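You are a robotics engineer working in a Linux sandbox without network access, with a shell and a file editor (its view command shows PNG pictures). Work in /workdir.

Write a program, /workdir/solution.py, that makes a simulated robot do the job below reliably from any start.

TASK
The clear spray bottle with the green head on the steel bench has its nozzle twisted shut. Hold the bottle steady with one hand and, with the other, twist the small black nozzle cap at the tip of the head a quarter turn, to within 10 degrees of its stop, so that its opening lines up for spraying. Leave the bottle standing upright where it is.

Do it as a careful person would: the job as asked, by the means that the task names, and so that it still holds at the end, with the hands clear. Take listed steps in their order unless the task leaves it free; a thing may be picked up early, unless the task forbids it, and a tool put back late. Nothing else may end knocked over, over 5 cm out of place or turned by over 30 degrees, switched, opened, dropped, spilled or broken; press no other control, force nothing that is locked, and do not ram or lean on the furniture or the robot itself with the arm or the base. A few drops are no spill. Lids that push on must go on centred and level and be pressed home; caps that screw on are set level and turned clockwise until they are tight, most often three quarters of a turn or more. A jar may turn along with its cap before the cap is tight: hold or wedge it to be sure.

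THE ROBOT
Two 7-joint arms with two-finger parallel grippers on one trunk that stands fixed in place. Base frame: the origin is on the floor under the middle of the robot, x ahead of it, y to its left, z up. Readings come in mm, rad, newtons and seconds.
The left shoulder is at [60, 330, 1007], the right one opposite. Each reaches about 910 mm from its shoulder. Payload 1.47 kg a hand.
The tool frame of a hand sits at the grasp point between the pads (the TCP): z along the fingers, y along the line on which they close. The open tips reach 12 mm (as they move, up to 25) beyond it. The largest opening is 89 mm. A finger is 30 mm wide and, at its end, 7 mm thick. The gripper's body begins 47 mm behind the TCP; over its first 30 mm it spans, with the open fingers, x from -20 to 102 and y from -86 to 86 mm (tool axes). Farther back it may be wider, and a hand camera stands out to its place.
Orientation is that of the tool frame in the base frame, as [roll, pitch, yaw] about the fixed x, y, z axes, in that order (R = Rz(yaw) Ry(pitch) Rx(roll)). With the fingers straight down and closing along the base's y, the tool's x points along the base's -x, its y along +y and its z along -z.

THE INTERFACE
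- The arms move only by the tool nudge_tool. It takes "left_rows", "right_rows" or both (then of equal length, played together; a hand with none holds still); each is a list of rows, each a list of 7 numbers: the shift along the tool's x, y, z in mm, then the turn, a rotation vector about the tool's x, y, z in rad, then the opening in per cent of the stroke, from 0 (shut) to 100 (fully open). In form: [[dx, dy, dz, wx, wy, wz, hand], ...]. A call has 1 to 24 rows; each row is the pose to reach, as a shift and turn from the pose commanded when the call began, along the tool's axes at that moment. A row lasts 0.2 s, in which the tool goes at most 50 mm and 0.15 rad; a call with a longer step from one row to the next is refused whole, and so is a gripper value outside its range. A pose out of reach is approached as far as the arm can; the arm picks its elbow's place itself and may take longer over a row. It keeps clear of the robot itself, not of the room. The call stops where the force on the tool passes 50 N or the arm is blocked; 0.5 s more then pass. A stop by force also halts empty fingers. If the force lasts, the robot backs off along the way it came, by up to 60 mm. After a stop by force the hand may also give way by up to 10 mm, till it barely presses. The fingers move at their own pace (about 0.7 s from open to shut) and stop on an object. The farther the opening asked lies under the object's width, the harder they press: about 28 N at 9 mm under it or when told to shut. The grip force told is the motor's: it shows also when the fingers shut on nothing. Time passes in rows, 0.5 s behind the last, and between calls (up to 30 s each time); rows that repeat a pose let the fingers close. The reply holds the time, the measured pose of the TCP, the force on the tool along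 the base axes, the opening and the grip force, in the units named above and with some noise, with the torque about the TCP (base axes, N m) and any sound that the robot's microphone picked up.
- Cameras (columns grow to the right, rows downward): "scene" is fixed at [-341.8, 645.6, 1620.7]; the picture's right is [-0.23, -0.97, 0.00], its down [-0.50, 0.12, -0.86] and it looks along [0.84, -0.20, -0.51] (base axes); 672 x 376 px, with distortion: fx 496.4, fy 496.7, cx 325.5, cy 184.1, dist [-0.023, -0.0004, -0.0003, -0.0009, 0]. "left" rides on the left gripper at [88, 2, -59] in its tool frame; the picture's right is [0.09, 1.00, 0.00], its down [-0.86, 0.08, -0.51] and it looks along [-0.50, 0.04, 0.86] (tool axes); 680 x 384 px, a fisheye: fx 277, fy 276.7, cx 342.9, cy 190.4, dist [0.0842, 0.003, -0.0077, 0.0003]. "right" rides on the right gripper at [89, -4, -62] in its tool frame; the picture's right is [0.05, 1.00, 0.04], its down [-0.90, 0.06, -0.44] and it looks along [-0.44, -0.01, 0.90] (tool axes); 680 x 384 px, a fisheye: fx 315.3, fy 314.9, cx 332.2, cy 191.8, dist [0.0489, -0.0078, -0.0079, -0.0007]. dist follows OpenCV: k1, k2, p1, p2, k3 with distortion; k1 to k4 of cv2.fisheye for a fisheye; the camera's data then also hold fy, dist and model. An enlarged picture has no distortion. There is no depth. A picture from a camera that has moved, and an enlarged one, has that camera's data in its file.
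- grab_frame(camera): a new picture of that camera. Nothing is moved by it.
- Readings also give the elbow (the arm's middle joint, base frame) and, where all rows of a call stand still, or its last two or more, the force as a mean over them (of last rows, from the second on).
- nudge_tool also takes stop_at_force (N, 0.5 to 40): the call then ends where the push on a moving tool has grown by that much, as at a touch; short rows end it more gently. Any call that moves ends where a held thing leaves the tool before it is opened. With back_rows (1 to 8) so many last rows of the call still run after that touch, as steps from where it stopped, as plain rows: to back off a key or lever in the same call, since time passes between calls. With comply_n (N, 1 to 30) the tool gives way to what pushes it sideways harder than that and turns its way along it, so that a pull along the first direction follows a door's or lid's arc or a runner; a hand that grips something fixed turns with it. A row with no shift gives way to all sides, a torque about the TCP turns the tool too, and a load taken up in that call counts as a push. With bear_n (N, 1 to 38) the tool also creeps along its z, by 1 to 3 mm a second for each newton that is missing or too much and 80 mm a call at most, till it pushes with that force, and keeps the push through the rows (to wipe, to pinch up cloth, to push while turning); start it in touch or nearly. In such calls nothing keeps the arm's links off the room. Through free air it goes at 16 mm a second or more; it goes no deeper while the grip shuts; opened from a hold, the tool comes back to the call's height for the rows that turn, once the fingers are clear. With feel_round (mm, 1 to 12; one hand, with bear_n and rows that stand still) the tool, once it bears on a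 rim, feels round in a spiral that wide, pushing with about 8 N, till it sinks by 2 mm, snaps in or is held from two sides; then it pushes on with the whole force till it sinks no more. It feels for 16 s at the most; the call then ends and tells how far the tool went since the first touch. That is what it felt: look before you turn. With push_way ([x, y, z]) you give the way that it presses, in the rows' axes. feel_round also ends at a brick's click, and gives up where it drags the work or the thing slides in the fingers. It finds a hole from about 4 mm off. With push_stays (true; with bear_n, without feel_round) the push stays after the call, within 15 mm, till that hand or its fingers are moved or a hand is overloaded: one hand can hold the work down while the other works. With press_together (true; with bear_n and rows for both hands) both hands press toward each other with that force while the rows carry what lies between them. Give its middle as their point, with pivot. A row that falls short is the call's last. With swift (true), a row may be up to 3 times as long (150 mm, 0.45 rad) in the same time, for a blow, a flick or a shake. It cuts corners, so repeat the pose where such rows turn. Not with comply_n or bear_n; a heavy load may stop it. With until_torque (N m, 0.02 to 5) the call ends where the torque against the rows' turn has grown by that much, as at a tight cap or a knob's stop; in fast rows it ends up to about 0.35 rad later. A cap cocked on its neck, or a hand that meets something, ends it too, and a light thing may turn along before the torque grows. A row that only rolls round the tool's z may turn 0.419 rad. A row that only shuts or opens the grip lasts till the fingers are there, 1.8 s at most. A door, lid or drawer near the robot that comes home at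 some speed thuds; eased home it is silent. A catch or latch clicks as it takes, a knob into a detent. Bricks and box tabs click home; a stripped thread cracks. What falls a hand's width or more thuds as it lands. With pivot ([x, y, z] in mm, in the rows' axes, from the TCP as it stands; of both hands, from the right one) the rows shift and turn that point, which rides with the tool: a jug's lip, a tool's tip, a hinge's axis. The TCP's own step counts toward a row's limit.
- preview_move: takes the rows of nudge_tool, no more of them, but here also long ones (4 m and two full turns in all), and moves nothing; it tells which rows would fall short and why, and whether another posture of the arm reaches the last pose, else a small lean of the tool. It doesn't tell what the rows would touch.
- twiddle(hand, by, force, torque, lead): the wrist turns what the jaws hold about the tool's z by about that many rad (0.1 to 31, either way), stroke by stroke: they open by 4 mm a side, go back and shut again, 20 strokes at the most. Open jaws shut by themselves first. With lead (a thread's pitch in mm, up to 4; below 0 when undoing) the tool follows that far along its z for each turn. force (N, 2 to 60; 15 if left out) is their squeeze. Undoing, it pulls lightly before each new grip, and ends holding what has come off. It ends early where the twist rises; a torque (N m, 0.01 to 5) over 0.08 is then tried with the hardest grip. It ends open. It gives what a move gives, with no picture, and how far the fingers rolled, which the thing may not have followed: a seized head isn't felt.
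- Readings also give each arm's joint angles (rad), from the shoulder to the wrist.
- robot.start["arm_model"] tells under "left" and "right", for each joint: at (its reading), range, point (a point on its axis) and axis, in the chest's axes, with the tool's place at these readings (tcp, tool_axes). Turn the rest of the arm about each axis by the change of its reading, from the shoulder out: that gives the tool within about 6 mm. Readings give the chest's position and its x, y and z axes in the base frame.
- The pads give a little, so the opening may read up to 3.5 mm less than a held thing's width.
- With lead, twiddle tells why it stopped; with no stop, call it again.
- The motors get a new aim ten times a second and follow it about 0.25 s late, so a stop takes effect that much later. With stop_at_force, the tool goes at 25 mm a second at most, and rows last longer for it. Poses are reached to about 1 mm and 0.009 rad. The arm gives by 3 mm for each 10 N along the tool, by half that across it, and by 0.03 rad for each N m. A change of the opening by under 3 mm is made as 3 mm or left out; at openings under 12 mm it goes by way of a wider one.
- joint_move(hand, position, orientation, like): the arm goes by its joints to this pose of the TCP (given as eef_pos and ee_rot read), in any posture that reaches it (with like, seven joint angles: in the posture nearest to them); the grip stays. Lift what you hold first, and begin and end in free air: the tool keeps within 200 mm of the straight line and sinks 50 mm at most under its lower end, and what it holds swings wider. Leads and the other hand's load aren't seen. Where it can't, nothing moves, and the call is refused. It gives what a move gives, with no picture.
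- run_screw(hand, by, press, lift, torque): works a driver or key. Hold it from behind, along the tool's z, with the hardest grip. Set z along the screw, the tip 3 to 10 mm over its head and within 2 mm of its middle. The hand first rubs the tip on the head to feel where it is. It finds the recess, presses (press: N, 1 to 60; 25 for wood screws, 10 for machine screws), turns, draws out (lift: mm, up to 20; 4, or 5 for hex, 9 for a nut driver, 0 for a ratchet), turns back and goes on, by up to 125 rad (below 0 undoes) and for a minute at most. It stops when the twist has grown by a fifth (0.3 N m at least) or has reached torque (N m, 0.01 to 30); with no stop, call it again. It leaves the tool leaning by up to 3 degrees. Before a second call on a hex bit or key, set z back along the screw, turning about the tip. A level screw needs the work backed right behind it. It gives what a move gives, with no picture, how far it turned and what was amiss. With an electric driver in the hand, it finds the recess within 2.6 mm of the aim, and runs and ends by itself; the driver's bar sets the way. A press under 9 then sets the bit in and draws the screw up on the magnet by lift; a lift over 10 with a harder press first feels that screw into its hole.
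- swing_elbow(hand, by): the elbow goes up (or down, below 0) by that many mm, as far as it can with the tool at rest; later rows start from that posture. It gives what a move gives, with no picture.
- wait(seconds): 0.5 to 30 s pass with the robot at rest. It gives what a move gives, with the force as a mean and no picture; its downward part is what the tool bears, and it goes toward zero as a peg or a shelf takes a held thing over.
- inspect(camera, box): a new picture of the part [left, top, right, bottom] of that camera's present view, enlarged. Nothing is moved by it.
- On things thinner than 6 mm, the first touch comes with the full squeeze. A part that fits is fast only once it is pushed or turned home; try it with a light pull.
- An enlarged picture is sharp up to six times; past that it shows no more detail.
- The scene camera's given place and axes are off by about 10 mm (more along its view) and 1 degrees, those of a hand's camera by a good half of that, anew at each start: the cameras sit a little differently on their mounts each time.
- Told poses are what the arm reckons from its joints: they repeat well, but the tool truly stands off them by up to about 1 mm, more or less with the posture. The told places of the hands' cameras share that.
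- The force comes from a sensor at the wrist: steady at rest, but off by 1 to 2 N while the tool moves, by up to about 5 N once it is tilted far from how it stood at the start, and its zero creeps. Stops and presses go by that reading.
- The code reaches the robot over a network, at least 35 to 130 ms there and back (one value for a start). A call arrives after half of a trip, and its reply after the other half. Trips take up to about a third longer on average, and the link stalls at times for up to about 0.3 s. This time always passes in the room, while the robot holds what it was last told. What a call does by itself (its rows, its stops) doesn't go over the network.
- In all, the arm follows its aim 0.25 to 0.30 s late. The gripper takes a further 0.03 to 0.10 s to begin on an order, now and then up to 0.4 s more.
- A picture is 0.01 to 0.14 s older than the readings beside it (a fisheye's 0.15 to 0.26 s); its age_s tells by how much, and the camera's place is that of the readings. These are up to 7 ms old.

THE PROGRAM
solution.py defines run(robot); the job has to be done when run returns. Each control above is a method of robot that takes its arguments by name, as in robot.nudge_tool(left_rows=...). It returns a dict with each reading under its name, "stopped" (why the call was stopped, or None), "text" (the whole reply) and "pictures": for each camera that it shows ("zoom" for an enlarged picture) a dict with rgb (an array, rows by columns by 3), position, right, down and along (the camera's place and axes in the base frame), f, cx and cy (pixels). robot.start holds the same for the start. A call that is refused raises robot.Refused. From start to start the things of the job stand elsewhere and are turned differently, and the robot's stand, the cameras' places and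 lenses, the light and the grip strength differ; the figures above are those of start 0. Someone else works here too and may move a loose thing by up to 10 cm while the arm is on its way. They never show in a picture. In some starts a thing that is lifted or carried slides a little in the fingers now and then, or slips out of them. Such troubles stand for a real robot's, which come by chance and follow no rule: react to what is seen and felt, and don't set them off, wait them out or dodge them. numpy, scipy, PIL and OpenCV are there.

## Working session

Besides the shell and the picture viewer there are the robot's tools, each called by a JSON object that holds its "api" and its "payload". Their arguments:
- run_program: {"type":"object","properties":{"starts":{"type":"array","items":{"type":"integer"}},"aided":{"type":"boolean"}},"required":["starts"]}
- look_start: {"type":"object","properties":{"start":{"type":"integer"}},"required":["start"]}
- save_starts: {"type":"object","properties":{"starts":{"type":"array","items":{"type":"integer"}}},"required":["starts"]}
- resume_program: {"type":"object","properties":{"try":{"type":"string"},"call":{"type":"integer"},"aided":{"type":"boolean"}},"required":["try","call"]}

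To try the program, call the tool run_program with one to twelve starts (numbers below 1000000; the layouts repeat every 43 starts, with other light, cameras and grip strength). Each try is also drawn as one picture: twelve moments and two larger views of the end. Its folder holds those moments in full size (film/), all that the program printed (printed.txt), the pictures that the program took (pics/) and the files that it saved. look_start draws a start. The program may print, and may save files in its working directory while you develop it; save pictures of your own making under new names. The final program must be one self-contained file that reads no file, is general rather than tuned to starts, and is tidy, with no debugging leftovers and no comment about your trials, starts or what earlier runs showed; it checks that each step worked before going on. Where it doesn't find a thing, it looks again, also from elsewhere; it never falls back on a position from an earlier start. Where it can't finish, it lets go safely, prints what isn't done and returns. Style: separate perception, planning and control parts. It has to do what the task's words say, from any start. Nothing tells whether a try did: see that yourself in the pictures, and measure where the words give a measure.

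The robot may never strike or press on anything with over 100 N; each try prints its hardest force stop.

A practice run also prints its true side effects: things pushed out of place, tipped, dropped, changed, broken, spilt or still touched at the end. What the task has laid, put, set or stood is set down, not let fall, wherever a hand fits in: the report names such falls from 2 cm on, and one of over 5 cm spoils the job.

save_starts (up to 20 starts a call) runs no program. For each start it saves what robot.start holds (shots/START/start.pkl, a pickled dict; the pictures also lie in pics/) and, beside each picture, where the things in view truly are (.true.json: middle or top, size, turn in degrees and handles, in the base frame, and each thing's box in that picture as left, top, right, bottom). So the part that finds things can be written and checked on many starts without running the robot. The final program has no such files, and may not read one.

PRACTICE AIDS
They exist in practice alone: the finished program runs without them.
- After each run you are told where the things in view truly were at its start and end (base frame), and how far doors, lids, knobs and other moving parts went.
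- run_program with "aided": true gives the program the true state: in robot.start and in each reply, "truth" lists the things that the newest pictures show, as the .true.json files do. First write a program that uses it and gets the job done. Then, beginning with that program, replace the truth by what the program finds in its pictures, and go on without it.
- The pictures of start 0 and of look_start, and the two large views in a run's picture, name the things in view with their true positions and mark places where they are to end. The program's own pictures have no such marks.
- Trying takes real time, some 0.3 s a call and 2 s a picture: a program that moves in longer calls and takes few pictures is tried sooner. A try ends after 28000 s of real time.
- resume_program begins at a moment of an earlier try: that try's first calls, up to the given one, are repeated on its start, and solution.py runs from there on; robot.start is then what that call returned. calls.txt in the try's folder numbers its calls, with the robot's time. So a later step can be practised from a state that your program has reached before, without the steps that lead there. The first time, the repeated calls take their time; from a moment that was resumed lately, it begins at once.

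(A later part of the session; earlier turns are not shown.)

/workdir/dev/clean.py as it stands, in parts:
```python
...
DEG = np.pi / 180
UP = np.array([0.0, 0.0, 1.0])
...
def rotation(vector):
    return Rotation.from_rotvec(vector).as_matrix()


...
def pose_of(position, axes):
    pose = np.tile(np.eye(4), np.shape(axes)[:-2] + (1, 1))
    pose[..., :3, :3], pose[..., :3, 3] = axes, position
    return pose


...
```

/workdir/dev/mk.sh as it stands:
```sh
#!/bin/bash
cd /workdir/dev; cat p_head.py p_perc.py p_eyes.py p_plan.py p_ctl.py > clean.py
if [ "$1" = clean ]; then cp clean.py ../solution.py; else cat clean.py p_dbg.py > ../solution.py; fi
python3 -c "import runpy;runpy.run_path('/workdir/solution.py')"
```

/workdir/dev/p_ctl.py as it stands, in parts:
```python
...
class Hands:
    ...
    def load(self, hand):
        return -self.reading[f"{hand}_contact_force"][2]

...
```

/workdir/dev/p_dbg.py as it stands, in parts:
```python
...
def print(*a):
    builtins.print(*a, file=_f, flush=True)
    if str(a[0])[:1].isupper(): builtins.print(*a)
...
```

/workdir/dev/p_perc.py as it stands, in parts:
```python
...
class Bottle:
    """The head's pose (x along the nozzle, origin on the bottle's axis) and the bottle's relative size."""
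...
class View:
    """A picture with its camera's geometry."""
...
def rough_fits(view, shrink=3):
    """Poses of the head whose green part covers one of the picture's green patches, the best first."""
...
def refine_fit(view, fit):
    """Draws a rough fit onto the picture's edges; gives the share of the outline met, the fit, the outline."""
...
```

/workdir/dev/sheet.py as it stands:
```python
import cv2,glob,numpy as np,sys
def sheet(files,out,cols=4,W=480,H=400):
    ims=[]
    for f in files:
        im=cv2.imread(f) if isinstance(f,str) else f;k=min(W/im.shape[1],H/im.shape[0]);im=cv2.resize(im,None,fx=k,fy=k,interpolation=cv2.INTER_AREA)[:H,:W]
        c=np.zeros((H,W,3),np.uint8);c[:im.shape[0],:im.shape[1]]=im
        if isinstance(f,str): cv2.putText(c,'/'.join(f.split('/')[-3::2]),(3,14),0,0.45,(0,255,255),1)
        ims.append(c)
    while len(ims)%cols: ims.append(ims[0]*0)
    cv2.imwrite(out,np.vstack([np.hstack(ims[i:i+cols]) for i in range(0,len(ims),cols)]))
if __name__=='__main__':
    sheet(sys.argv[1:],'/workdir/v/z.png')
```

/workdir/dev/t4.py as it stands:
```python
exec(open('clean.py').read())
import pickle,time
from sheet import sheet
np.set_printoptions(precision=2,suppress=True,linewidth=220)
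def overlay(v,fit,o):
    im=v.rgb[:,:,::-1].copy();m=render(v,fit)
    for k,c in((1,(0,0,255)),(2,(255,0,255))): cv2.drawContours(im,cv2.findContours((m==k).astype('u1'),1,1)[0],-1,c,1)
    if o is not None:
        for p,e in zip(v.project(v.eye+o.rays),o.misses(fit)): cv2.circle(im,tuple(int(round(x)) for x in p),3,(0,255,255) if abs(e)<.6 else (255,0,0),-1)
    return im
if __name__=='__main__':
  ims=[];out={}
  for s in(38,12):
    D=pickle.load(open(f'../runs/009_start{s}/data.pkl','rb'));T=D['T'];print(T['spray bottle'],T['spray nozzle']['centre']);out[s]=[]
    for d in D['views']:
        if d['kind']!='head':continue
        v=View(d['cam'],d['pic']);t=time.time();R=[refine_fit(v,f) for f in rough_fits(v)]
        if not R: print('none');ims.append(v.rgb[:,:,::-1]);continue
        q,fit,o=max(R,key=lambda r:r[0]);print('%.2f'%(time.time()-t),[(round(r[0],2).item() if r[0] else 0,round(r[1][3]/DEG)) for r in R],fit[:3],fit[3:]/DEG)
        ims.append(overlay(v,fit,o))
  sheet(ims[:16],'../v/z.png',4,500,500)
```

{"api": "run_program", "payload": {"starts": [1033,1034,1035,1036,1037,1038,1039,1040,1041,1042,1043,1044]}}

```text
start 1033: the program ran to its end; ended at 134 s after 139 calls; force stops 0; side effects: none; picture: runs/028_start1033/film.png
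truly, at the start (base frame, mm): spray bottle middle [748.0, 136.0, 931.0], turned 14.0 degrees; spray nozzle middle [711.0, 170.0, 1080.0], turned to 0.0 degrees (shut 0.0, open 90.0)
truly, at the end (base frame, mm): spray bottle middle [748.0, 136.0, 931.0], turned 14.0 degrees; spray nozzle middle [712.0, 169.0, 1080.0], turned to 90.0 degrees (shut 0.0, open 90.0); spray trigger middle [724.0, 158.0, 1053.0], turned to -0.0 degrees (shut 0.0, open 20.0); spray head middle [745.0, 140.0, 1060.0], turned 14.0 degrees
truly, parts that move: spray nozzle turns from 0 (shut) to 90 (open) degrees: 0 at the start, 0 to 90 on the way, 90 at the end; spray trigger turns from 0 (shut) to 20 (open) degrees: -0 at the start, -0 to -0 on the way, -0 at the end; steel bench drawer slides from 0 (shut) to 581 (open) mm: 0 at the start, 0 to 0 on the way, 0 at the end

start 1034: the program ran to its end; ended at 143 s after 141 calls; force stops 0; side effects: none; picture: runs/028_start1034/film.png
truly, at the start (base frame, mm): spray bottle middle [564.0, 130.0, 1020.0], turned 21.0 degrees; spray nozzle middle [520.0, 161.0, 1184.0], turned to 0.0 degrees (shut 0.0, open 90.0); spray head middle [560.0, 134.0, 1161.0], turned 21.0 degrees; spray trigger middle [535.0, 151.0, 1153.0], turned to -0.0 degrees (shut 0.0, open 20.0)
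truly, at the end (base frame, mm): spray bottle middle [564.0, 132.0, 1020.0], turned 21.0 degrees; spray nozzle middle [520.0, 164.0, 1184.0], turned to 90.0 degrees (shut 0.0, open 90.0); spray trigger middle [535.0, 153.0, 1153.0], turned to -0.0 degrees (shut 0.0, open 20.0); spray head middle [560.0, 136.0, 1161.0], turned 21.0 degrees
truly, parts that move: spray nozzle turns from 0 (shut) to 90 (open) degrees: 0 at the start, 0 to 90 on the way, 90 at the end; spray trigger turns from 0 (shut) to 20 (open) degrees: -0 at the start, -0 to -0 on the way, -0 at the end

start 1035: the program ran to its end; ended at 140 s after 139 calls; force stops 0; side effects: none; picture: runs/028_start1035/film.png
truly, at the start (base frame, mm): spray bottle middle [793.0, 24.0, 925.0], turned 52.0 degrees; spray nozzle middle [744.0, 28.0, 1072.0], turned to 0.0 degrees (shut 0.0, open 90.0)
truly, at the end (base frame, mm): spray bottle middle [793.0, 24.0, 925.0], turned 52.0 degrees; spray nozzle middle [744.0, 28.0, 1072.0], turned to 89.9 degrees (shut 0.0, open 90.0); clean paper cup middle [828.0, -378.0, 1318.0], turned -52.0 degrees; clean paper cup middle [868.0, -307.0, 1318.0], turned -2.0 degrees
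truly, parts that move: spray nozzle turns from 0 (shut) to 90 (open) degrees: 0 at the start, 0 to 90 on the way, 89.9 at the end; spray trigger turns from 0 (shut) to 20 (open) degrees: -0 at the start, -0 to -0 on the way, -0 at the end; steel bench drawer slides from 0 (shut) to 575 (open) mm: 0 at the start, 0 to 0 on the way, 0 at the end

start 1036: the program ran to its end; ended at 181 s after 179 calls; force stops 0; side effects: none; picture: runs/028_start1036/film.png
truly, at the start (base frame, mm): spray bottle middle [469.0, -321.0, 931.0], turned -82.0 degrees; spray nozzle middle [506.0, -289.0, 1080.0], turned to 0.0 degrees (shut 0.0, open 90.0); spray head middle [473.0, -318.0, 1060.0], turned -82.0 degrees; spray trigger middle [493.0, -300.0, 1052.0], turned to -0.0 degrees (shut 0.0, open 20.0)
truly, at the end (base frame, mm): spray bottle middle [470.0, -322.0, 931.0], turned -82.0 degrees; spray nozzle middle [506.0, -289.0, 1080.0], turned to 90.0 degrees (shut 0.0, open 90.0); spray head middle [473.0, -318.0, 1060.0], turned -82.0 degrees; spray trigger middle [494.0, -300.0, 1052.0], turned to -0.0 degrees (shut 0.0, open 20.0)
truly, parts that move: spray nozzle turns from 0 (shut) to 90 (open) degrees: 0 at the start, 0 to 90 on the way, 90 at the end; spray trigger turns from 0 (shut) to 20 (open) degrees: -0 at the start, -0 to -0 on the way, -0 at the end; dryer start button slides from 0 (shut) to 4 (open) mm: -0 at the start, -0 to -0 on the way, -0 at the end

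start 1037: the program ran to its end; ended at 138 s after 142 calls; force stops 0; side effects: none; picture: runs/028_start1037/film.png
truly, at the start (base frame, mm): spray bottle middle [792.0, -59.0, 913.0], turned -14.0 degrees; spray nozzle middle [775.0, -14.0, 1060.0], turned to 0.0 degrees (shut 0.0, open 90.0)
truly, at the end (base frame, mm): spray bottle middle [792.0, -60.0, 913.0], turned -14.0 degrees; spray nozzle middle [775.0, -14.0, 1060.0], turned to 90.0 degrees (shut 0.0, open 90.0)
truly, parts that move: spray nozzle turns from 0 (shut) to 90 (open) degrees: 0 at the start, 0 to 90 on the way, 90 at the end; spray trigger turns from 0 (shut) to 20 (open) degrees: -0 at the start, -0 to -0 on the way, -0 at the end; steel bench drawer slides from 0 (shut) to 573 (open) mm: 0 at the start, 0 to 0 on the way, 0 at the end

start 1038: the program ran to its end; ended at 150 s after 156 calls; force stops 0; side effects: none; picture: runs/028_start1038/film.png
truly, at the start (base frame, mm): spray bottle middle [824.0, -81.0, 938.0], turned 57.0 degrees; spray nozzle middle [774.0, -82.0, 1089.0], turned to 0.0 degrees (shut 0.0, open 90.0)
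truly, at the end (base frame, mm): spray bottle middle [823.0, -80.0, 938.0], turned 57.0 degrees; spray nozzle middle [774.0, -81.0, 1089.0], turned to 90.0 degrees (shut 0.0, open 90.0)
truly, parts that move: spray nozzle turns from 0 (shut) to 90 (open) degrees: 0 at the start, 0 to 90 on the way, 90 at the end; dryer start button slides from 0 (shut) to 4 (open) mm: -0 at the start, -0 to -0 on the way, -0 at the end; spray trigger turns from 0 (shut) to 20 (open) degrees: -0 at the start, -0 to -0 on the way, -0 at the end; steel bench drawer slides from 0 (shut) to 588 (open) mm: 0 at the start, 0 to 0 on the way, 0 at the end

start 1039: the program ran to its end; ended at 295 s after 303 calls; force stops 0; side effects: none; picture: runs/028_start1039/film.png
truly, at the start (base frame, mm): spray bottle middle [781.0, 124.0, 917.0], turned -43.0 degrees; spray nozzle middle [789.0, 172.0, 1064.0], turned to 0.0 degrees (shut 0.0, open 90.0)
truly, at the end (base frame, mm): spray bottle middle [782.0, 123.0, 917.0], turned -43.0 degrees; spray nozzle middle [790.0, 171.0, 1064.0], turned to 90.0 degrees (shut 0.0, open 90.0); clean paper cup middle [835.0, -374.0, 1310.0], turned -52.0 degrees; clean paper cup middle [878.0, -327.0, 1310.0], turned -12.0 degrees
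truly, parts that move: spray nozzle turns from 0 (shut) to 90 (open) degrees: 0 at the start, 0 to 90 on the way, 90 at the end; dryer start button slides from 0 (shut) to 4 (open) mm: -0 at the start, -0 to -0 on the way, -0 at the end; spray trigger turns from 0 (shut) to 20 (open) degrees: -0 at the start, -0 to -0 on the way, -0 at the end; steel bench drawer slides from 0 (shut) to 569 (open) mm: 0 at the start, 0 to 0 on the way, 0 at the end

start 1040: the program ran to its end; ended at 1166 s after 1323 calls; force stops 0; side effects: none; picture: runs/028_start1040/film.png
truly, at the start (base frame, mm): spray bottle middle [559.0, -30.0, 1041.0], turned -8.0 degrees; spray nozzle middle [535.0, 20.0, 1209.0], turned to 0.0 degrees (shut 0.0, open 90.0); spray head middle [556.0, -25.0, 1186.0], turned -8.0 degrees; spray trigger middle [543.0, 3.0, 1178.0], turned to -0.0 degrees (shut 0.0, open 20.0)
truly, at the end (base frame, mm): spray bottle middle [560.0, -40.0, 1041.0], turned -10.0 degrees; spray nozzle middle [537.0, 10.0, 1209.0], turned to 0.0 degrees (shut 0.0, open 90.0); spray head middle [557.0, -35.0, 1186.0], turned -10.0 degrees; spray trigger middle [545.0, -7.0, 1178.0], turned to -0.0 degrees (shut 0.0, open 20.0)
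truly, parts that move: spray nozzle turns from 0 (shut) to 90 (open) degrees: 0 at the start, 0 to 0 on the way, 0 at the end; spray trigger turns from 0 (shut) to 20 (open) degrees: -0 at the start, -0 to -0 on the way, -0 at the end; dryer start button slides from 0 (shut) to 4 (open) mm: -0 at the start, -0 to -0 on the way, -0 at the end
Trying again: the pictures do not agree on the bottle's place.
Trying again: the cap is not seen clearly.
Trying again: the cap is not seen clearly.
Trying again: the pictures do not agree on the bottle's place.
Trying again: the cap is not seen clearly.
Trying again: the cap is not seen clearly.
Trying again: the cap is not seen clearly.
Trying again: the cap is not seen clearly.
Trying again: the pictures do not agree on the bottle's place.
Trying again: the pictures do not agree on the bottle's place.
Trying again: the cap is not seen clearly.
Trying again: the cap is not seen clearly.
Trying again: the cap is not seen clearly.
Trying again: the cap is not seen clearly.
Trying again: the cap is not seen clearly.
Not done: twisting the nozzle open (the cap is not seen clearly).

start 1041: the program ran to its end; ended at 152 s after 143 calls; force stops 0; side effects: none; picture: runs/028_start1041/film.png
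truly, at the start (base frame, mm): spray bottle middle [681.0, 43.0, 936.0], turned 39.0 degrees; spray nozzle middle [634.0, 58.0, 1086.0], turned to 0.0 degrees (shut 0.0, open 90.0); spray trigger middle [650.0, 53.0, 1058.0], turned to -0.0 degrees (shut 0.0, open 20.0); spray head middle [677.0, 45.0, 1066.0], turned 39.0 degrees
truly, at the end (base frame, mm): spray bottle middle [682.0, 43.0, 936.0], turned 39.0 degrees; spray nozzle middle [635.0, 58.0, 1086.0], turned to 90.0 degrees (shut 0.0, open 90.0); spray head middle [677.0, 45.0, 1066.0], turned 39.0 degrees; spray trigger middle [651.0, 53.0, 1058.0], turned to -0.0 degrees (shut 0.0, open 20.0)
truly, parts that move: spray nozzle turns from 0 (shut) to 90 (open) degrees: 0 at the start, 0 to 90 on the way, 90 at the end; spray trigger turns from 0 (shut) to 20 (open) degrees: -0 at the start, -0 to -0 on the way, -0 at the end; steel bench drawer slides from 0 (shut) to 585 (open) mm: 0 at the start, 0 to 0 on the way, 0 at the end

start 1042: the program ran to its end; ended at 146 s after 135 calls; force stops 0; side effects: none; picture: runs/028_start1042/film.png
truly, at the start (base frame, mm): spray bottle middle [588.0, -73.0, 1035.0], turned 66.0 degrees; spray nozzle middle [534.0, -82.0, 1202.0], turned to 0.0 degrees (shut 0.0, open 90.0); spray trigger middle [552.0, -79.0, 1170.0], turned to -0.0 degrees (shut 0.0, open 20.0); spray head middle [582.0, -74.0, 1179.0], turned 66.0 degrees
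truly, at the end (base frame, mm): spray bottle middle [587.0, -73.0, 1035.0], turned 66.0 degrees; spray nozzle middle [533.0, -83.0, 1202.0], turned to 90.0 degrees (shut 0.0, open 90.0); spray trigger middle [552.0, -80.0, 1170.0], turned to -0.0 degrees (shut 0.0, open 20.0); spray head middle [582.0, -74.0, 1179.0], turned 66.0 degrees
truly, parts that move: spray nozzle turns from 0 (shut) to 90 (open) degrees: 0 at the start, 0 to 90 on the way, 90 at the end; spray trigger turns from 0 (shut) to 20 (open) degrees: -0 at the start, -0 to -0 on the way, -0 at the end

start 1043: the program ran to its end; ended at 139 s after 138 calls; force stops 0; side effects: none; picture: runs/028_start1043/film.png
truly, at the start (base frame, mm): spray bottle middle [547.0, -91.0, 920.0], turned -25.0 degrees; spray nozzle middle [539.0, -43.0, 1067.0], turned to 0.0 degrees (shut 0.0, open 90.0); spray head middle [546.0, -86.0, 1047.0], turned -25.0 degrees; spray trigger middle [542.0, -59.0, 1040.0], turned to -0.0 degrees (shut 0.0, open 20.0)
truly, at the end (base frame, mm): spray bottle middle [547.0, -90.0, 920.0], turned -25.0 degrees; spray nozzle middle [539.0, -42.0, 1067.0], turned to 90.0 degrees (shut 0.0, open 90.0); spray head middle [546.0, -85.0, 1047.0], turned -25.0 degrees; spray trigger middle [542.0, -59.0, 1040.0], turned to -0.0 degrees (shut 0.0, open 20.0)
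truly, parts that move: spray nozzle turns from 0 (shut) to 90 (open) degrees: 0 at the start, 0 to 90 on the way, 90 at the end; spray trigger turns from 0 (shut) to 20 (open) degrees: -0 at the start, -0 to -0 on the way, -0 at the end

start 1044: the program ran to its end; ended at 137 s after 138 calls; force stops 0; side effects: none; picture: runs/028_start1044/film.png
truly, at the start (base frame, mm): spray bottle middle [705.0, -199.0, 908.0], turned -16.0 degrees; spray nozzle middle [690.0, -153.0, 1053.0], turned to 0.0 degrees (shut 0.0, open 90.0); spray trigger middle [695.0, -169.0, 1026.0], turned to -0.0 degrees (shut 0.0, open 20.0); spray head middle [704.0, -194.0, 1033.0], turned -16.0 degrees
truly, at the end (base frame, mm): spray bottle middle [706.0, -197.0, 908.0], turned -16.0 degrees; spray nozzle middle [691.0, -152.0, 1053.0], turned to 90.0 degrees (shut 0.0, open 90.0); spray head middle [705.0, -192.0, 1033.0], turned -16.0 degrees; spray trigger middle [697.0, -167.0, 1026.0], turned to -0.0 degrees (shut 0.0, open 20.0)
truly, parts that move: spray nozzle turns from 0 (shut) to 90 (open) degrees: 0 at the start, 0 to 90 on the way, 90 at the end; spray trigger turns from 0 (shut) to 20 (open) degrees: -0 at the start, -0 to -0 on the way, -0 at the end; steel bench drawer slides from 0 (shut) to 562 (open) mm: 0 at the start, 0 to 0 on the way, 0 at the end
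```

```bash
cd /workdir/runs/028_start1040; python3 - <<'E'
import os,re
from PIL import Image, ImageDraw
fs=sorted([f for f in os.listdir('pics') if f.endswith('png')], key=lambda f:int(f.split('_')[0]))
print(len(fs))
sel=[];cam=None
for f in fs:
    if 'zoom' not in f: cam=f; first=True
    elif first: sel.append((f,cam)); first=False
print(len(sel))
W=Image.new('RGB',(250*8,250*5))
for i,(f,c) in enumerate(sel[:40]):
    im=Image.open('pics/'+f).convert('RGB').resize((250,250)); ImageDraw.Draw(im).text((3,3),f+' '+c,fill=(255,255,0)); W.paste(im,(250*(i%8),250*(i//8)))
W.save('/workdir/v/a1040.png')
E
cat /workdir/dev/lv.py; cat /workdir/dev/t28.py
```

```text
357
172
exec(open('t4.py').read().split("if __name__")[0])
def load(run):
    L=pickle.load(open(f'../runs/{run}/log.pkl','rb'))
    for d in L['views']:
        v=View.__new__(View);v.__dict__.update(d['view']);v.rgb=cv2.imdecode(v.rgb,1);a=np.linspace(0,1.4,2000);v.lens=(a,np.tan(a));d['v']=v
        d['expb']=d['exp'] and Bottle(*d['exp'])
    return L
def tb(d):
    T=d['truth'];b=T['spray bottle'];n=np.array(T['spray nozzle']['centre']);s=(n[2]-b['foot_top_z'][0])/270;R=rotation((b['yaw']+123.7)*DEG*UP)
    return Bottle(pose_of(n-R[:,0]*49.5*s,R),s)
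def tfit(d):
    B=tb(d);v=d['v'];return np.r_[v.eye+(B.head[:3,3]-v.eye)/B.scale,B.heading,0,0]
if __name__=='__main__':
    import sys
    ims=[]
    for a in sys.argv[1:]:
        run,i=a.split(':');d=load(run)['views'][int(i)];v=d['v']
        R=[refine_fit(v,f) for f in rough_fits(v)+([tfit(d)] if d.get('truth') else [])]
        print(a,v.rgb.shape,[(round(float(r[0]),2),round(r[1][3]/DEG),round(np.linalg.norm(r[1][:3]-v.eye))) for r in R],np.linalg.norm(tfit(d)[:3]-v.eye) if d.get('truth') else '')
        if not R: ims.append(v.rgb[...,::-1]);continue
        q,fit,o=max(R,key=lambda r:r[0]);ims.append(overlay(v,fit,o))
        if d.get('truth'): ims.append(overlay(v,*R[-1][1:]))
    sheet(ims,'../v/z.png',4 if len(ims)>4 else 2,*((480,480) if len(ims)>4 else (700,700)))
exec(open('lv.py').read().split("\nif __name__")[0])
import glob,os,sys
if not os.path.exists('set.pkl'):
    S=[]
    for f in sorted(glob.glob('../runs/01[4678]_*/log.pkl')+glob.glob('../runs/02*/log.pkl')):
        run=f.split('/')[2];L=load(run);kept=[]
        for i,d in enumerate(L['views']):
            if not d.get('truth') or 'spray nozzle' not in d['truth']: continue
            v=d['v'];B=tb(d);p=v.project(np.array([B.point(55,0,0),B.point(-30,0,-12),B.point(0,0,-26)]))
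            if (p<0).any() or (p>v.rgb.shape[1::-1]).any() or any(v.repeats(k) for k in kept) or v.camera=='scene': continue
            kept.append(v);S.append((run,i,{k:x for k,x in d.items() if k not in('v','expb')}))
    pickle.dump(S,open('set.pkl','wb'));print(len(S));sys.exit()
S=pickle.load(open('set.pkl','rb'));src=open('clean.py').read()
G,K=float(sys.argv[1]),float(sys.argv[2])
src=src.replace("return points[seen], (sign * ways)[seen], (sign * outward)[seen]","facing = -np.minimum((first * sight).sum(1), (second * sight).sum(1))\n        return points[seen], (sign * ways)[seen], (sign * outward)[seen], facing[seen]")
src=src.replace("points, ways, outward = part.rim(eye)","points, ways, outward, facing = part.rim(eye)")
src=src.replace("slopes = -gaussian_filter1d(greenness(profiles ** 2), 2.5, axis=1, order=1)","slopes = np.maximum(-gaussian_filter1d(greenness(profiles ** 2), 2.5, axis=1, order=1), K*(facing[free, None]<G)*np.linalg.norm(gaussian_filter1d(profiles, 2.5, axis=1, order=1), axis=2))")
exec(src);X=[]
for run,i,d in S:
    v=View.__new__(View);v.__dict__.update(d['view']);v.rgb=cv2.imdecode(v.rgb,1);a=np.linspace(0,1.4,2000);v.lens=(a,np.tan(a));d['v']=v
    r=find_head(v,d['exp'] and Bottle(*d['exp']));t=tfit(d);D=np.linalg.norm(t[:3]-v.eye)
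    X.append([r.share,wrapped(r.fit[3]-t[3])/DEG,np.linalg.norm(r.fit[:3]-v.eye)/D,np.hypot(*r.fit[4:])/DEG,D] if r else [np.nan]*4+[D]);d['v']=None
X=np.array(X);np.save(f'X_{G}_{K}.npy',X);ok=~np.isnan(X[:,0]);np.set_printoptions(precision=2,suppress=True)
print(G,K,'none',(~ok).sum(),'none close',(~ok&(X[:,4]<230)).sum(),'unclear',(X[ok,0]<.87).sum(),'bad',((np.abs(X[ok,1])>5)|(np.abs(X[ok,2]-1)>.1)).sum(),'gross',(np.abs(X[ok,1])>15).sum());print(np.percentile(X[ok],[0,1,5,50,95,99,100],axis=0))
```

View /workdir/v/a1040.png

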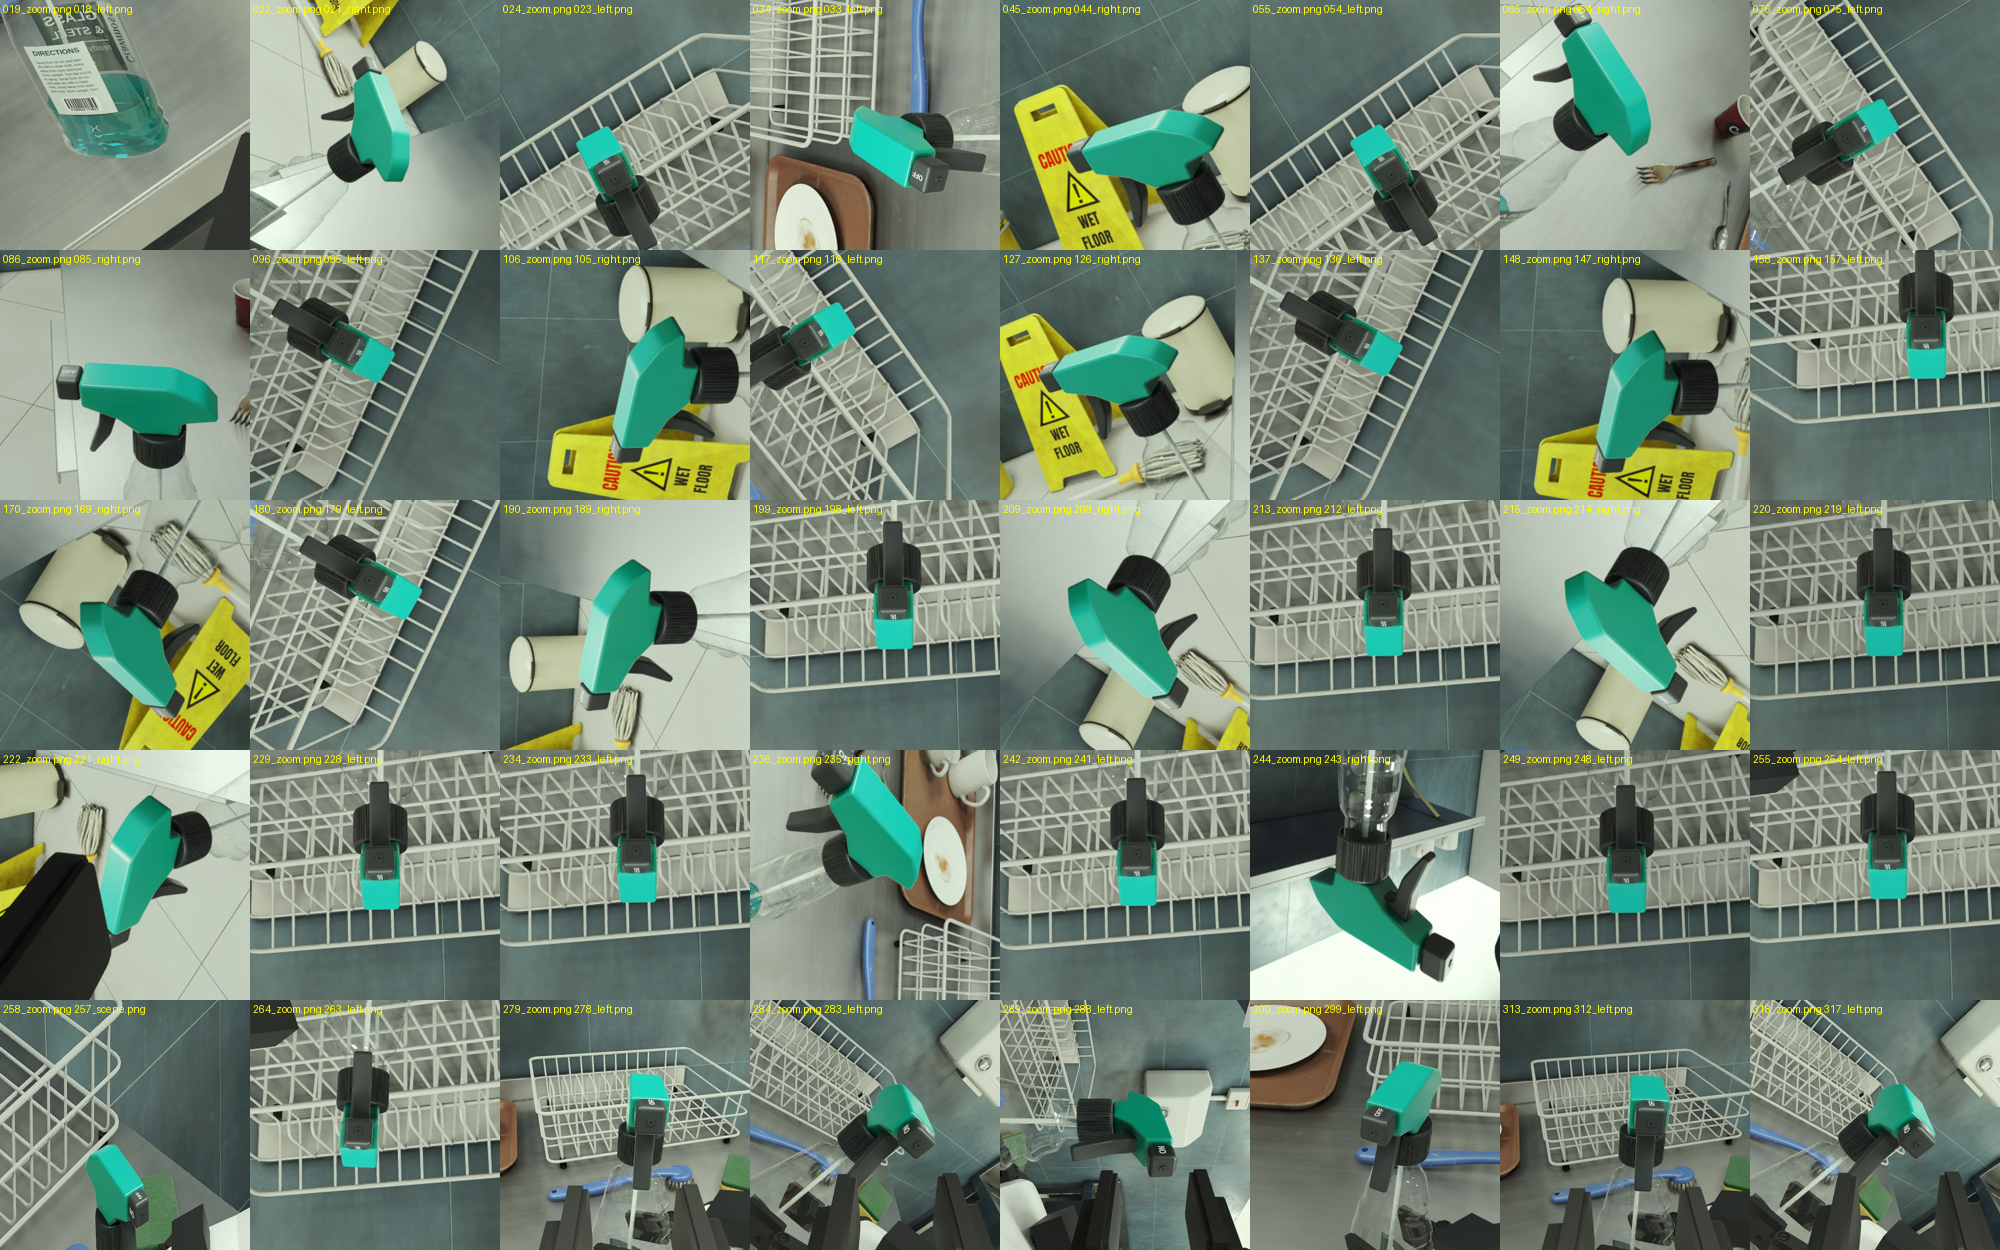

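```bash
cd /workdir/dev; cat t4.py | head -40; cat ../runs/028_start1040/pics/279_zoom.json; cat > t30.py <<'E'
exec(open('t4.py').read().split("if __name__")[0])
import os,json,sys
from PIL import Image
def views(run):
    d=f'../runs/{run}/pics/';fs=sorted([f for f in os.listdir(d) if f.endswith('png')], key=lambda f:int(f.split('_')[0]));out=[]
    for f in fs:
        if 'zoom' not in f: cam=f.split('_')[1][:-4]; first=True
        elif first:
            first=False;out.append((d,f,cam))
    return out
def getview(d,f,cam):
    j=json.load(open(d+f[:-3]+'json'));j['rgb']=np.array(Image.open(d+f).convert('RGB'));return View(cam,j)
def true_bottle(mid,yaw,noz):
    s=np.hypot(noz[0]-mid[0],noz[1]-mid[1])/49.5; s=(noz[2]-mid[2])/149.5;R=rotation((yaw+123.7)*DEG*UP)
    return Bottle(pose_of(np.array(noz)-R[:,0]*49.5*s,R),s)
if __name__=='__main__':
    B=true_bottle([559,-30,1041],-8,[535,20,1209]);print(B.scale)
    ims=[]
    for a in views('028_start1040')[:44]:
        v=getview(*a);t=np.r_[v.eye+(B.head[:3,3]-v.eye)/B.scale,B.heading,0,0]
        R=[refine_fit(v,f) for f in rough_fits(v)+[t]]
        print(a[1:],round(np.linalg.norm(t[:3]-v.eye)),[(round(float(r[0]),2),round(r[1][3]/DEG),round(np.linalg.norm(r[1][:3]-v.eye)),round(np.hypot(*r[1][4:])/DEG)) for r in R])
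        if int(a[1].split('_')[0]) in (24,34,279,284,289,300,313,318): ims.append(overlay(v,*R[-1][1:]))
    sheet(ims,'../v/z.png',4,480,480)
E
python3 t30.py
```

```text
exec(open('clean.py').read())
import pickle,time
from sheet import sheet
np.set_printoptions(precision=2,suppress=True,linewidth=220)
def overlay(v,fit,o):
    im=v.rgb[:,:,::-1].copy();m=render(v,fit)
    for k,c in((1,(0,0,255)),(2,(255,0,255))): cv2.drawContours(im,cv2.findContours((m==k).astype('u1'),1,1)[0],-1,c,1)
    if o is not None:
        for p,e in zip(v.project(v.eye+o.rays),o.misses(fit)): cv2.circle(im,tuple(int(round(x)) for x in p),3,(0,255,255) if abs(e)<.6 else (255,0,0),-1)
    return im
if __name__=='__main__':
  ims=[];out={}
  for s in(38,12):
    D=pickle.load(open(f'../runs/009_start{s}/data.pkl','rb'));T=D['T'];print(T['spray bottle'],T['spray nozzle']['centre']);out[s]=[]
    for d in D['views']:
        if d['kind']!='head':continue
        v=View(d['cam'],d['pic']);t=time.time();R=[refine_fit(v,f) for f in rough_fits(v)]
        if not R: print('none');ims.append(v.rgb[:,:,::-1]);continue
        q,fit,o=max(R,key=lambda r:r[0]);print('%.2f'%(time.time()-t),[(round(r[0],2).item() if r[0] else 0,round(r[1][3]/DEG)) for r in R],fit[:3],fit[3:]/DEG)
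        ims.append(overlay(v,fit,o))
  sheet(ims[:16],'../v/z.png',4,500,500)
{"position": [481.8, 128.8, 1296.2], "right": [-0.9129, -0.4073, 0.0251], "down": [-0.2422, 0.4915, -0.8366], "along": [0.3284, -0.7697, -0.5473], "f": 878.8, "cx": 356.4, "cy": 417.4, "age_s": 0.198}1.1237458193979932
('019_zoom.png', 'left') 519 [(0.0, 150, 1852, 0), (0.0, 350, 2244, 0), (0.0, 78, 331, 1), (0.0, 59, 502, 9), (0.0, 116, 519, 0)]
('022_zoom.png', 'right') 332 [(0.91, 116, 332, 0), (0.44, 117, 380, 8), (0.29, 281, 317, 1), (0.27, 276, 295, 0), (0.91, 116, 332, 0)]
('024_zoom.png', 'left') 519 [(1.0, 116, 534, 0)]
('034_zoom.png', 'left') 310 [(0.98, 116, 317, 0), (0.68, 297, 272, 23), (0.98, 116, 317, 0)]
('045_zoom.png', 'right') 474 [(0.99, 116, 472, 1), (0.99, 116, 472, 1), (0.46, 281, 423, 15), (0.41, 284, 426, 15), (0.99, 116, 473, 1)]
('055_zoom.png', 'left') 518 [(1.0, 116, 533, 0)]
('065_zoom.png', 'right') 285 [(1.0, 116, 283, 1), (0.37, 298, 272, 17), (1.0, 116, 283, 1)]
('076_zoom.png', 'left') 520 [(1.0, 116, 535, 0)]
('086_zoom.png', 'right') 285 [(1.0, 115, 283, 1), (0.33, 294, 277, 9), (1.0, 115, 283, 1)]
('096_zoom.png', 'left') 519 [(1.0, 116, 536, 0)]
('106_zoom.png', 'right') 474 [(0.99, 117, 472, 1), (0.99, 116, 472, 1), (0.54, 275, 415, 15), (0.42, 286, 429, 16), (0.99, 117, 472, 1)]
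('117_zoom.png', 'left') 519 [(1.0, 116, 534, 0)]
('127_zoom.png', 'right') 473 [(0.99, 116, 472, 1), (0.97, 116, 473, 1), (0.51, 281, 423, 17), (0.38, 283, 420, 15), (0.97, 116, 472, 1)]
('137_zoom.png', 'left') 519 [(1.0, 116, 535, 0)]
('148_zoom.png', 'right') 474 [(0.97, 117, 473, 0), (0.97, 117, 474, 0), (0.51, 280, 422, 14), (0.42, 286, 420, 17), (0.97, 117, 473, 0)]
('158_zoom.png', 'left') 518 [(1.0, 116, 535, 0)]
('170_zoom.png', 'right') 474 [(0.99, 117, 471, 0), (0.97, 117, 472, 0), (0.47, 280, 420, 18), (0.44, 287, 426, 16), (0.74, 101, 437, 8)]
('180_zoom.png', 'left') 519 [(1.0, 116, 536, 0)]
('190_zoom.png', 'right') 332 [(0.93, 117, 331, 0), (0.49, 184, 269, 22), (0.33, 282, 319, 1), (0.28, 273, 273, 2), (0.93, 117, 331, 0)]
('199_zoom.png', 'left') 519 [(1.0, 116, 536, 0)]
('209_zoom.png', 'right') 331 [(0.91, 117, 330, 0), (0.38, 113, 367, 9), (0.3, 282, 318, 1), (0.25, 275, 289, 0), (0.91, 117, 330, 0)]
('213_zoom.png', 'left') 519 [(1.0, 116, 535, 0)]
('215_zoom.png', 'right') 331 [(0.91, 117, 330, 0), (0.46, 117, 376, 7), (0.33, 282, 318, 1), (0.27, 271, 272, 0), (0.91, 117, 330, 0)]
('220_zoom.png', 'left') 519 [(1.0, 116, 535, 0)]
('222_zoom.png', 'right') 304 [(0.78, 116, 303, 0), (0.48, 289, 288, 6), (0.77, 104, 277, 14)]
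('229_zoom.png', 'left') 519 [(1.0, 116, 535, 0)]
('234_zoom.png', 'left') 519 [(1.0, 116, 535, 0)]
('236_zoom.png', 'right') 196 [(0.97, 115, 192, 2), (0.0, 10, 757, 0), (0.0, 10, 854, 0), (0.29, 276, 178, 2), (0.97, 115, 192, 2)]
('242_zoom.png', 'left') 519 [(1.0, 116, 536, 0)]
('244_zoom.png', 'right') 227 [(0.9, 116, 227, 0), (0.78, 116, 230, 1), (0.47, 307, 219, 5), (0.46, 307, 219, 4), (0.9, 116, 227, 0)]
('249_zoom.png', 'left') 519 [(1.0, 116, 536, 0)]
('255_zoom.png', 'left') 519 [(1.0, 116, 535, 0)]
('258_zoom.png', 'scene') 1309 [(0.95, 117, 1311, 1), (0.29, 314, 1597, 5), (0.41, 40, 1131, 11), (0.0, 101, 858, 5)]
('264_zoom.png', 'left') 519 [(0.68, 115, 731, 3)]
('279_zoom.png', 'left') 175 [(0.87, 116, 237, 2), (0.0, 113, 16, 0)]
('284_zoom.png', 'left') 162 [(0.87, 113, 199, 6), (0.61, 109, 194, 6), (0.56, 278, 127, 11), (0.56, 274, 155, 12), (0.64, 102, 124, 5)]
('289_zoom.png', 'left') 150 [(0.91, 115, 195, 6), (0.44, 253, 184, 10), (0.47, 287, 199, 18), (0.53, 100, 109, 17)]
('300_zoom.png', 'left') 310 [(0.95, 114, 336, 6), (0.97, 114, 337, 6), (0.0, 116, 310, 0)]
('313_zoom.png', 'left') 176 [(0.87, 116, 237, 1), (0.89, 116, 238, 1), (0.0, 116, 176, 0)]
('318_zoom.png', 'left') 162 [(0.87, 113, 197, 6), (0.84, 113, 198, 6), (0.61, 279, 59, 12), (0.3, 281, 79, 6), (0.46, 102, 133, 5)]
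('323_zoom.png', 'left') 150 [(0.9, 115, 194, 6), (0.43, 253, 186, 10), (0.51, 287, 200, 18), (0.56, 97, 115, 14)]
('356_zoom.png', 'left') 519 [(0.88, 114, 529, 1)]
('365_zoom.png', 'right') 332 [(0.93, 114, 327, 0), (0.43, 114, 369, 8), (0.31, 279, 316, 0), (0.29, 273, 251, 7), (0.93, 114, 327, 0)]
('375_zoom.png', 'left') 310 [(1.0, 114, 319, 0), (0.41, 286, 327, 1), (0.76, 113, 303, 4)]
```

View /workdir/v/z.png

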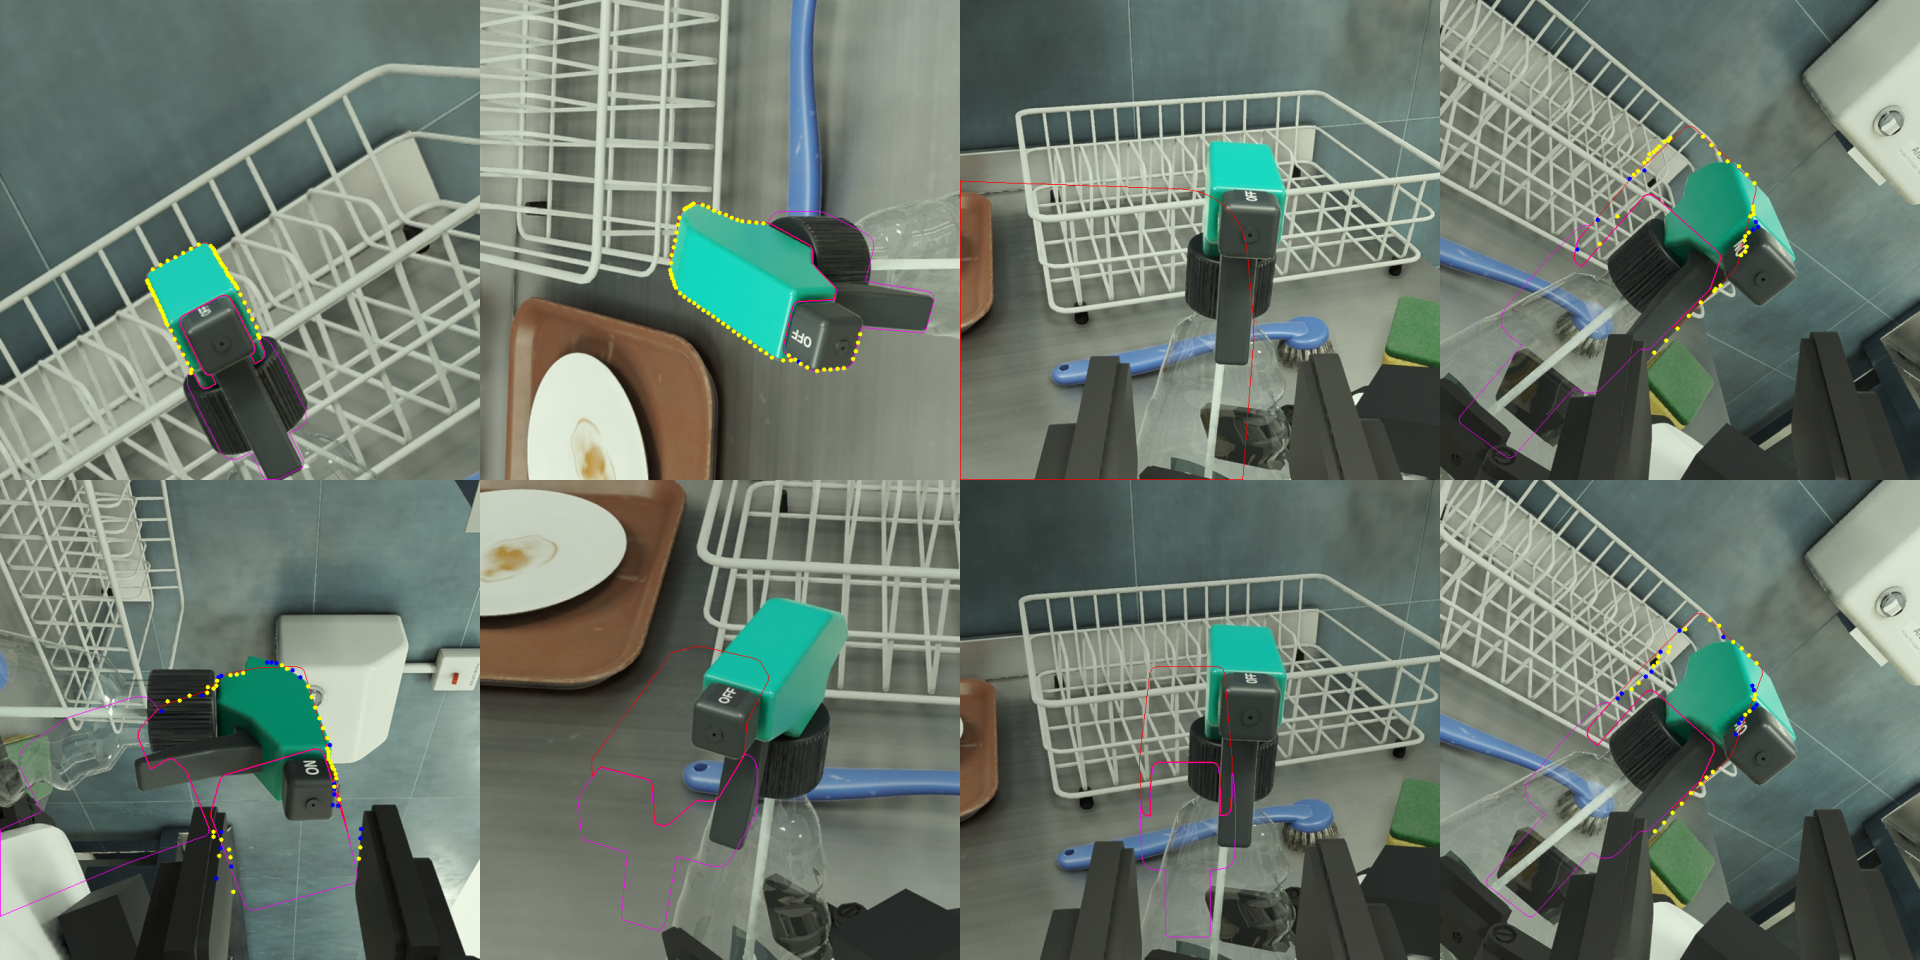

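```bash
cd /workdir/runs/028_start1040; python3 - <<'E'
import os,re
from PIL import Image, ImageDraw
fs=sorted([f for f in os.listdir('pics') if f.endswith('png') and 'zoom' not in f], key=lambda f:int(f.split('_')[0]))
sel=[f for f in fs if 235<=int(f.split('_')[0])<=300]
print(sel)
W=Image.new('RGB',(680*3,384*4))
for i,f in enumerate(sel[:12]):
    im=Image.open('pics/'+f).convert('RGB');ImageDraw.Draw(im).text((3,3),f,fill=(255,255,0)); W.paste(im,(680*(i%3),384*(i//3)))
W.save('/workdir/v/b1040.png')
E
cd /workdir/dev; ./mk.sh
```

```text
['235_right.png', '241_left.png', '243_right.png', '248_left.png', '254_left.png', '256_right.png', '257_scene.png', '263_left.png', '278_left.png', '283_left.png', '288_left.png', '299_left.png']
```

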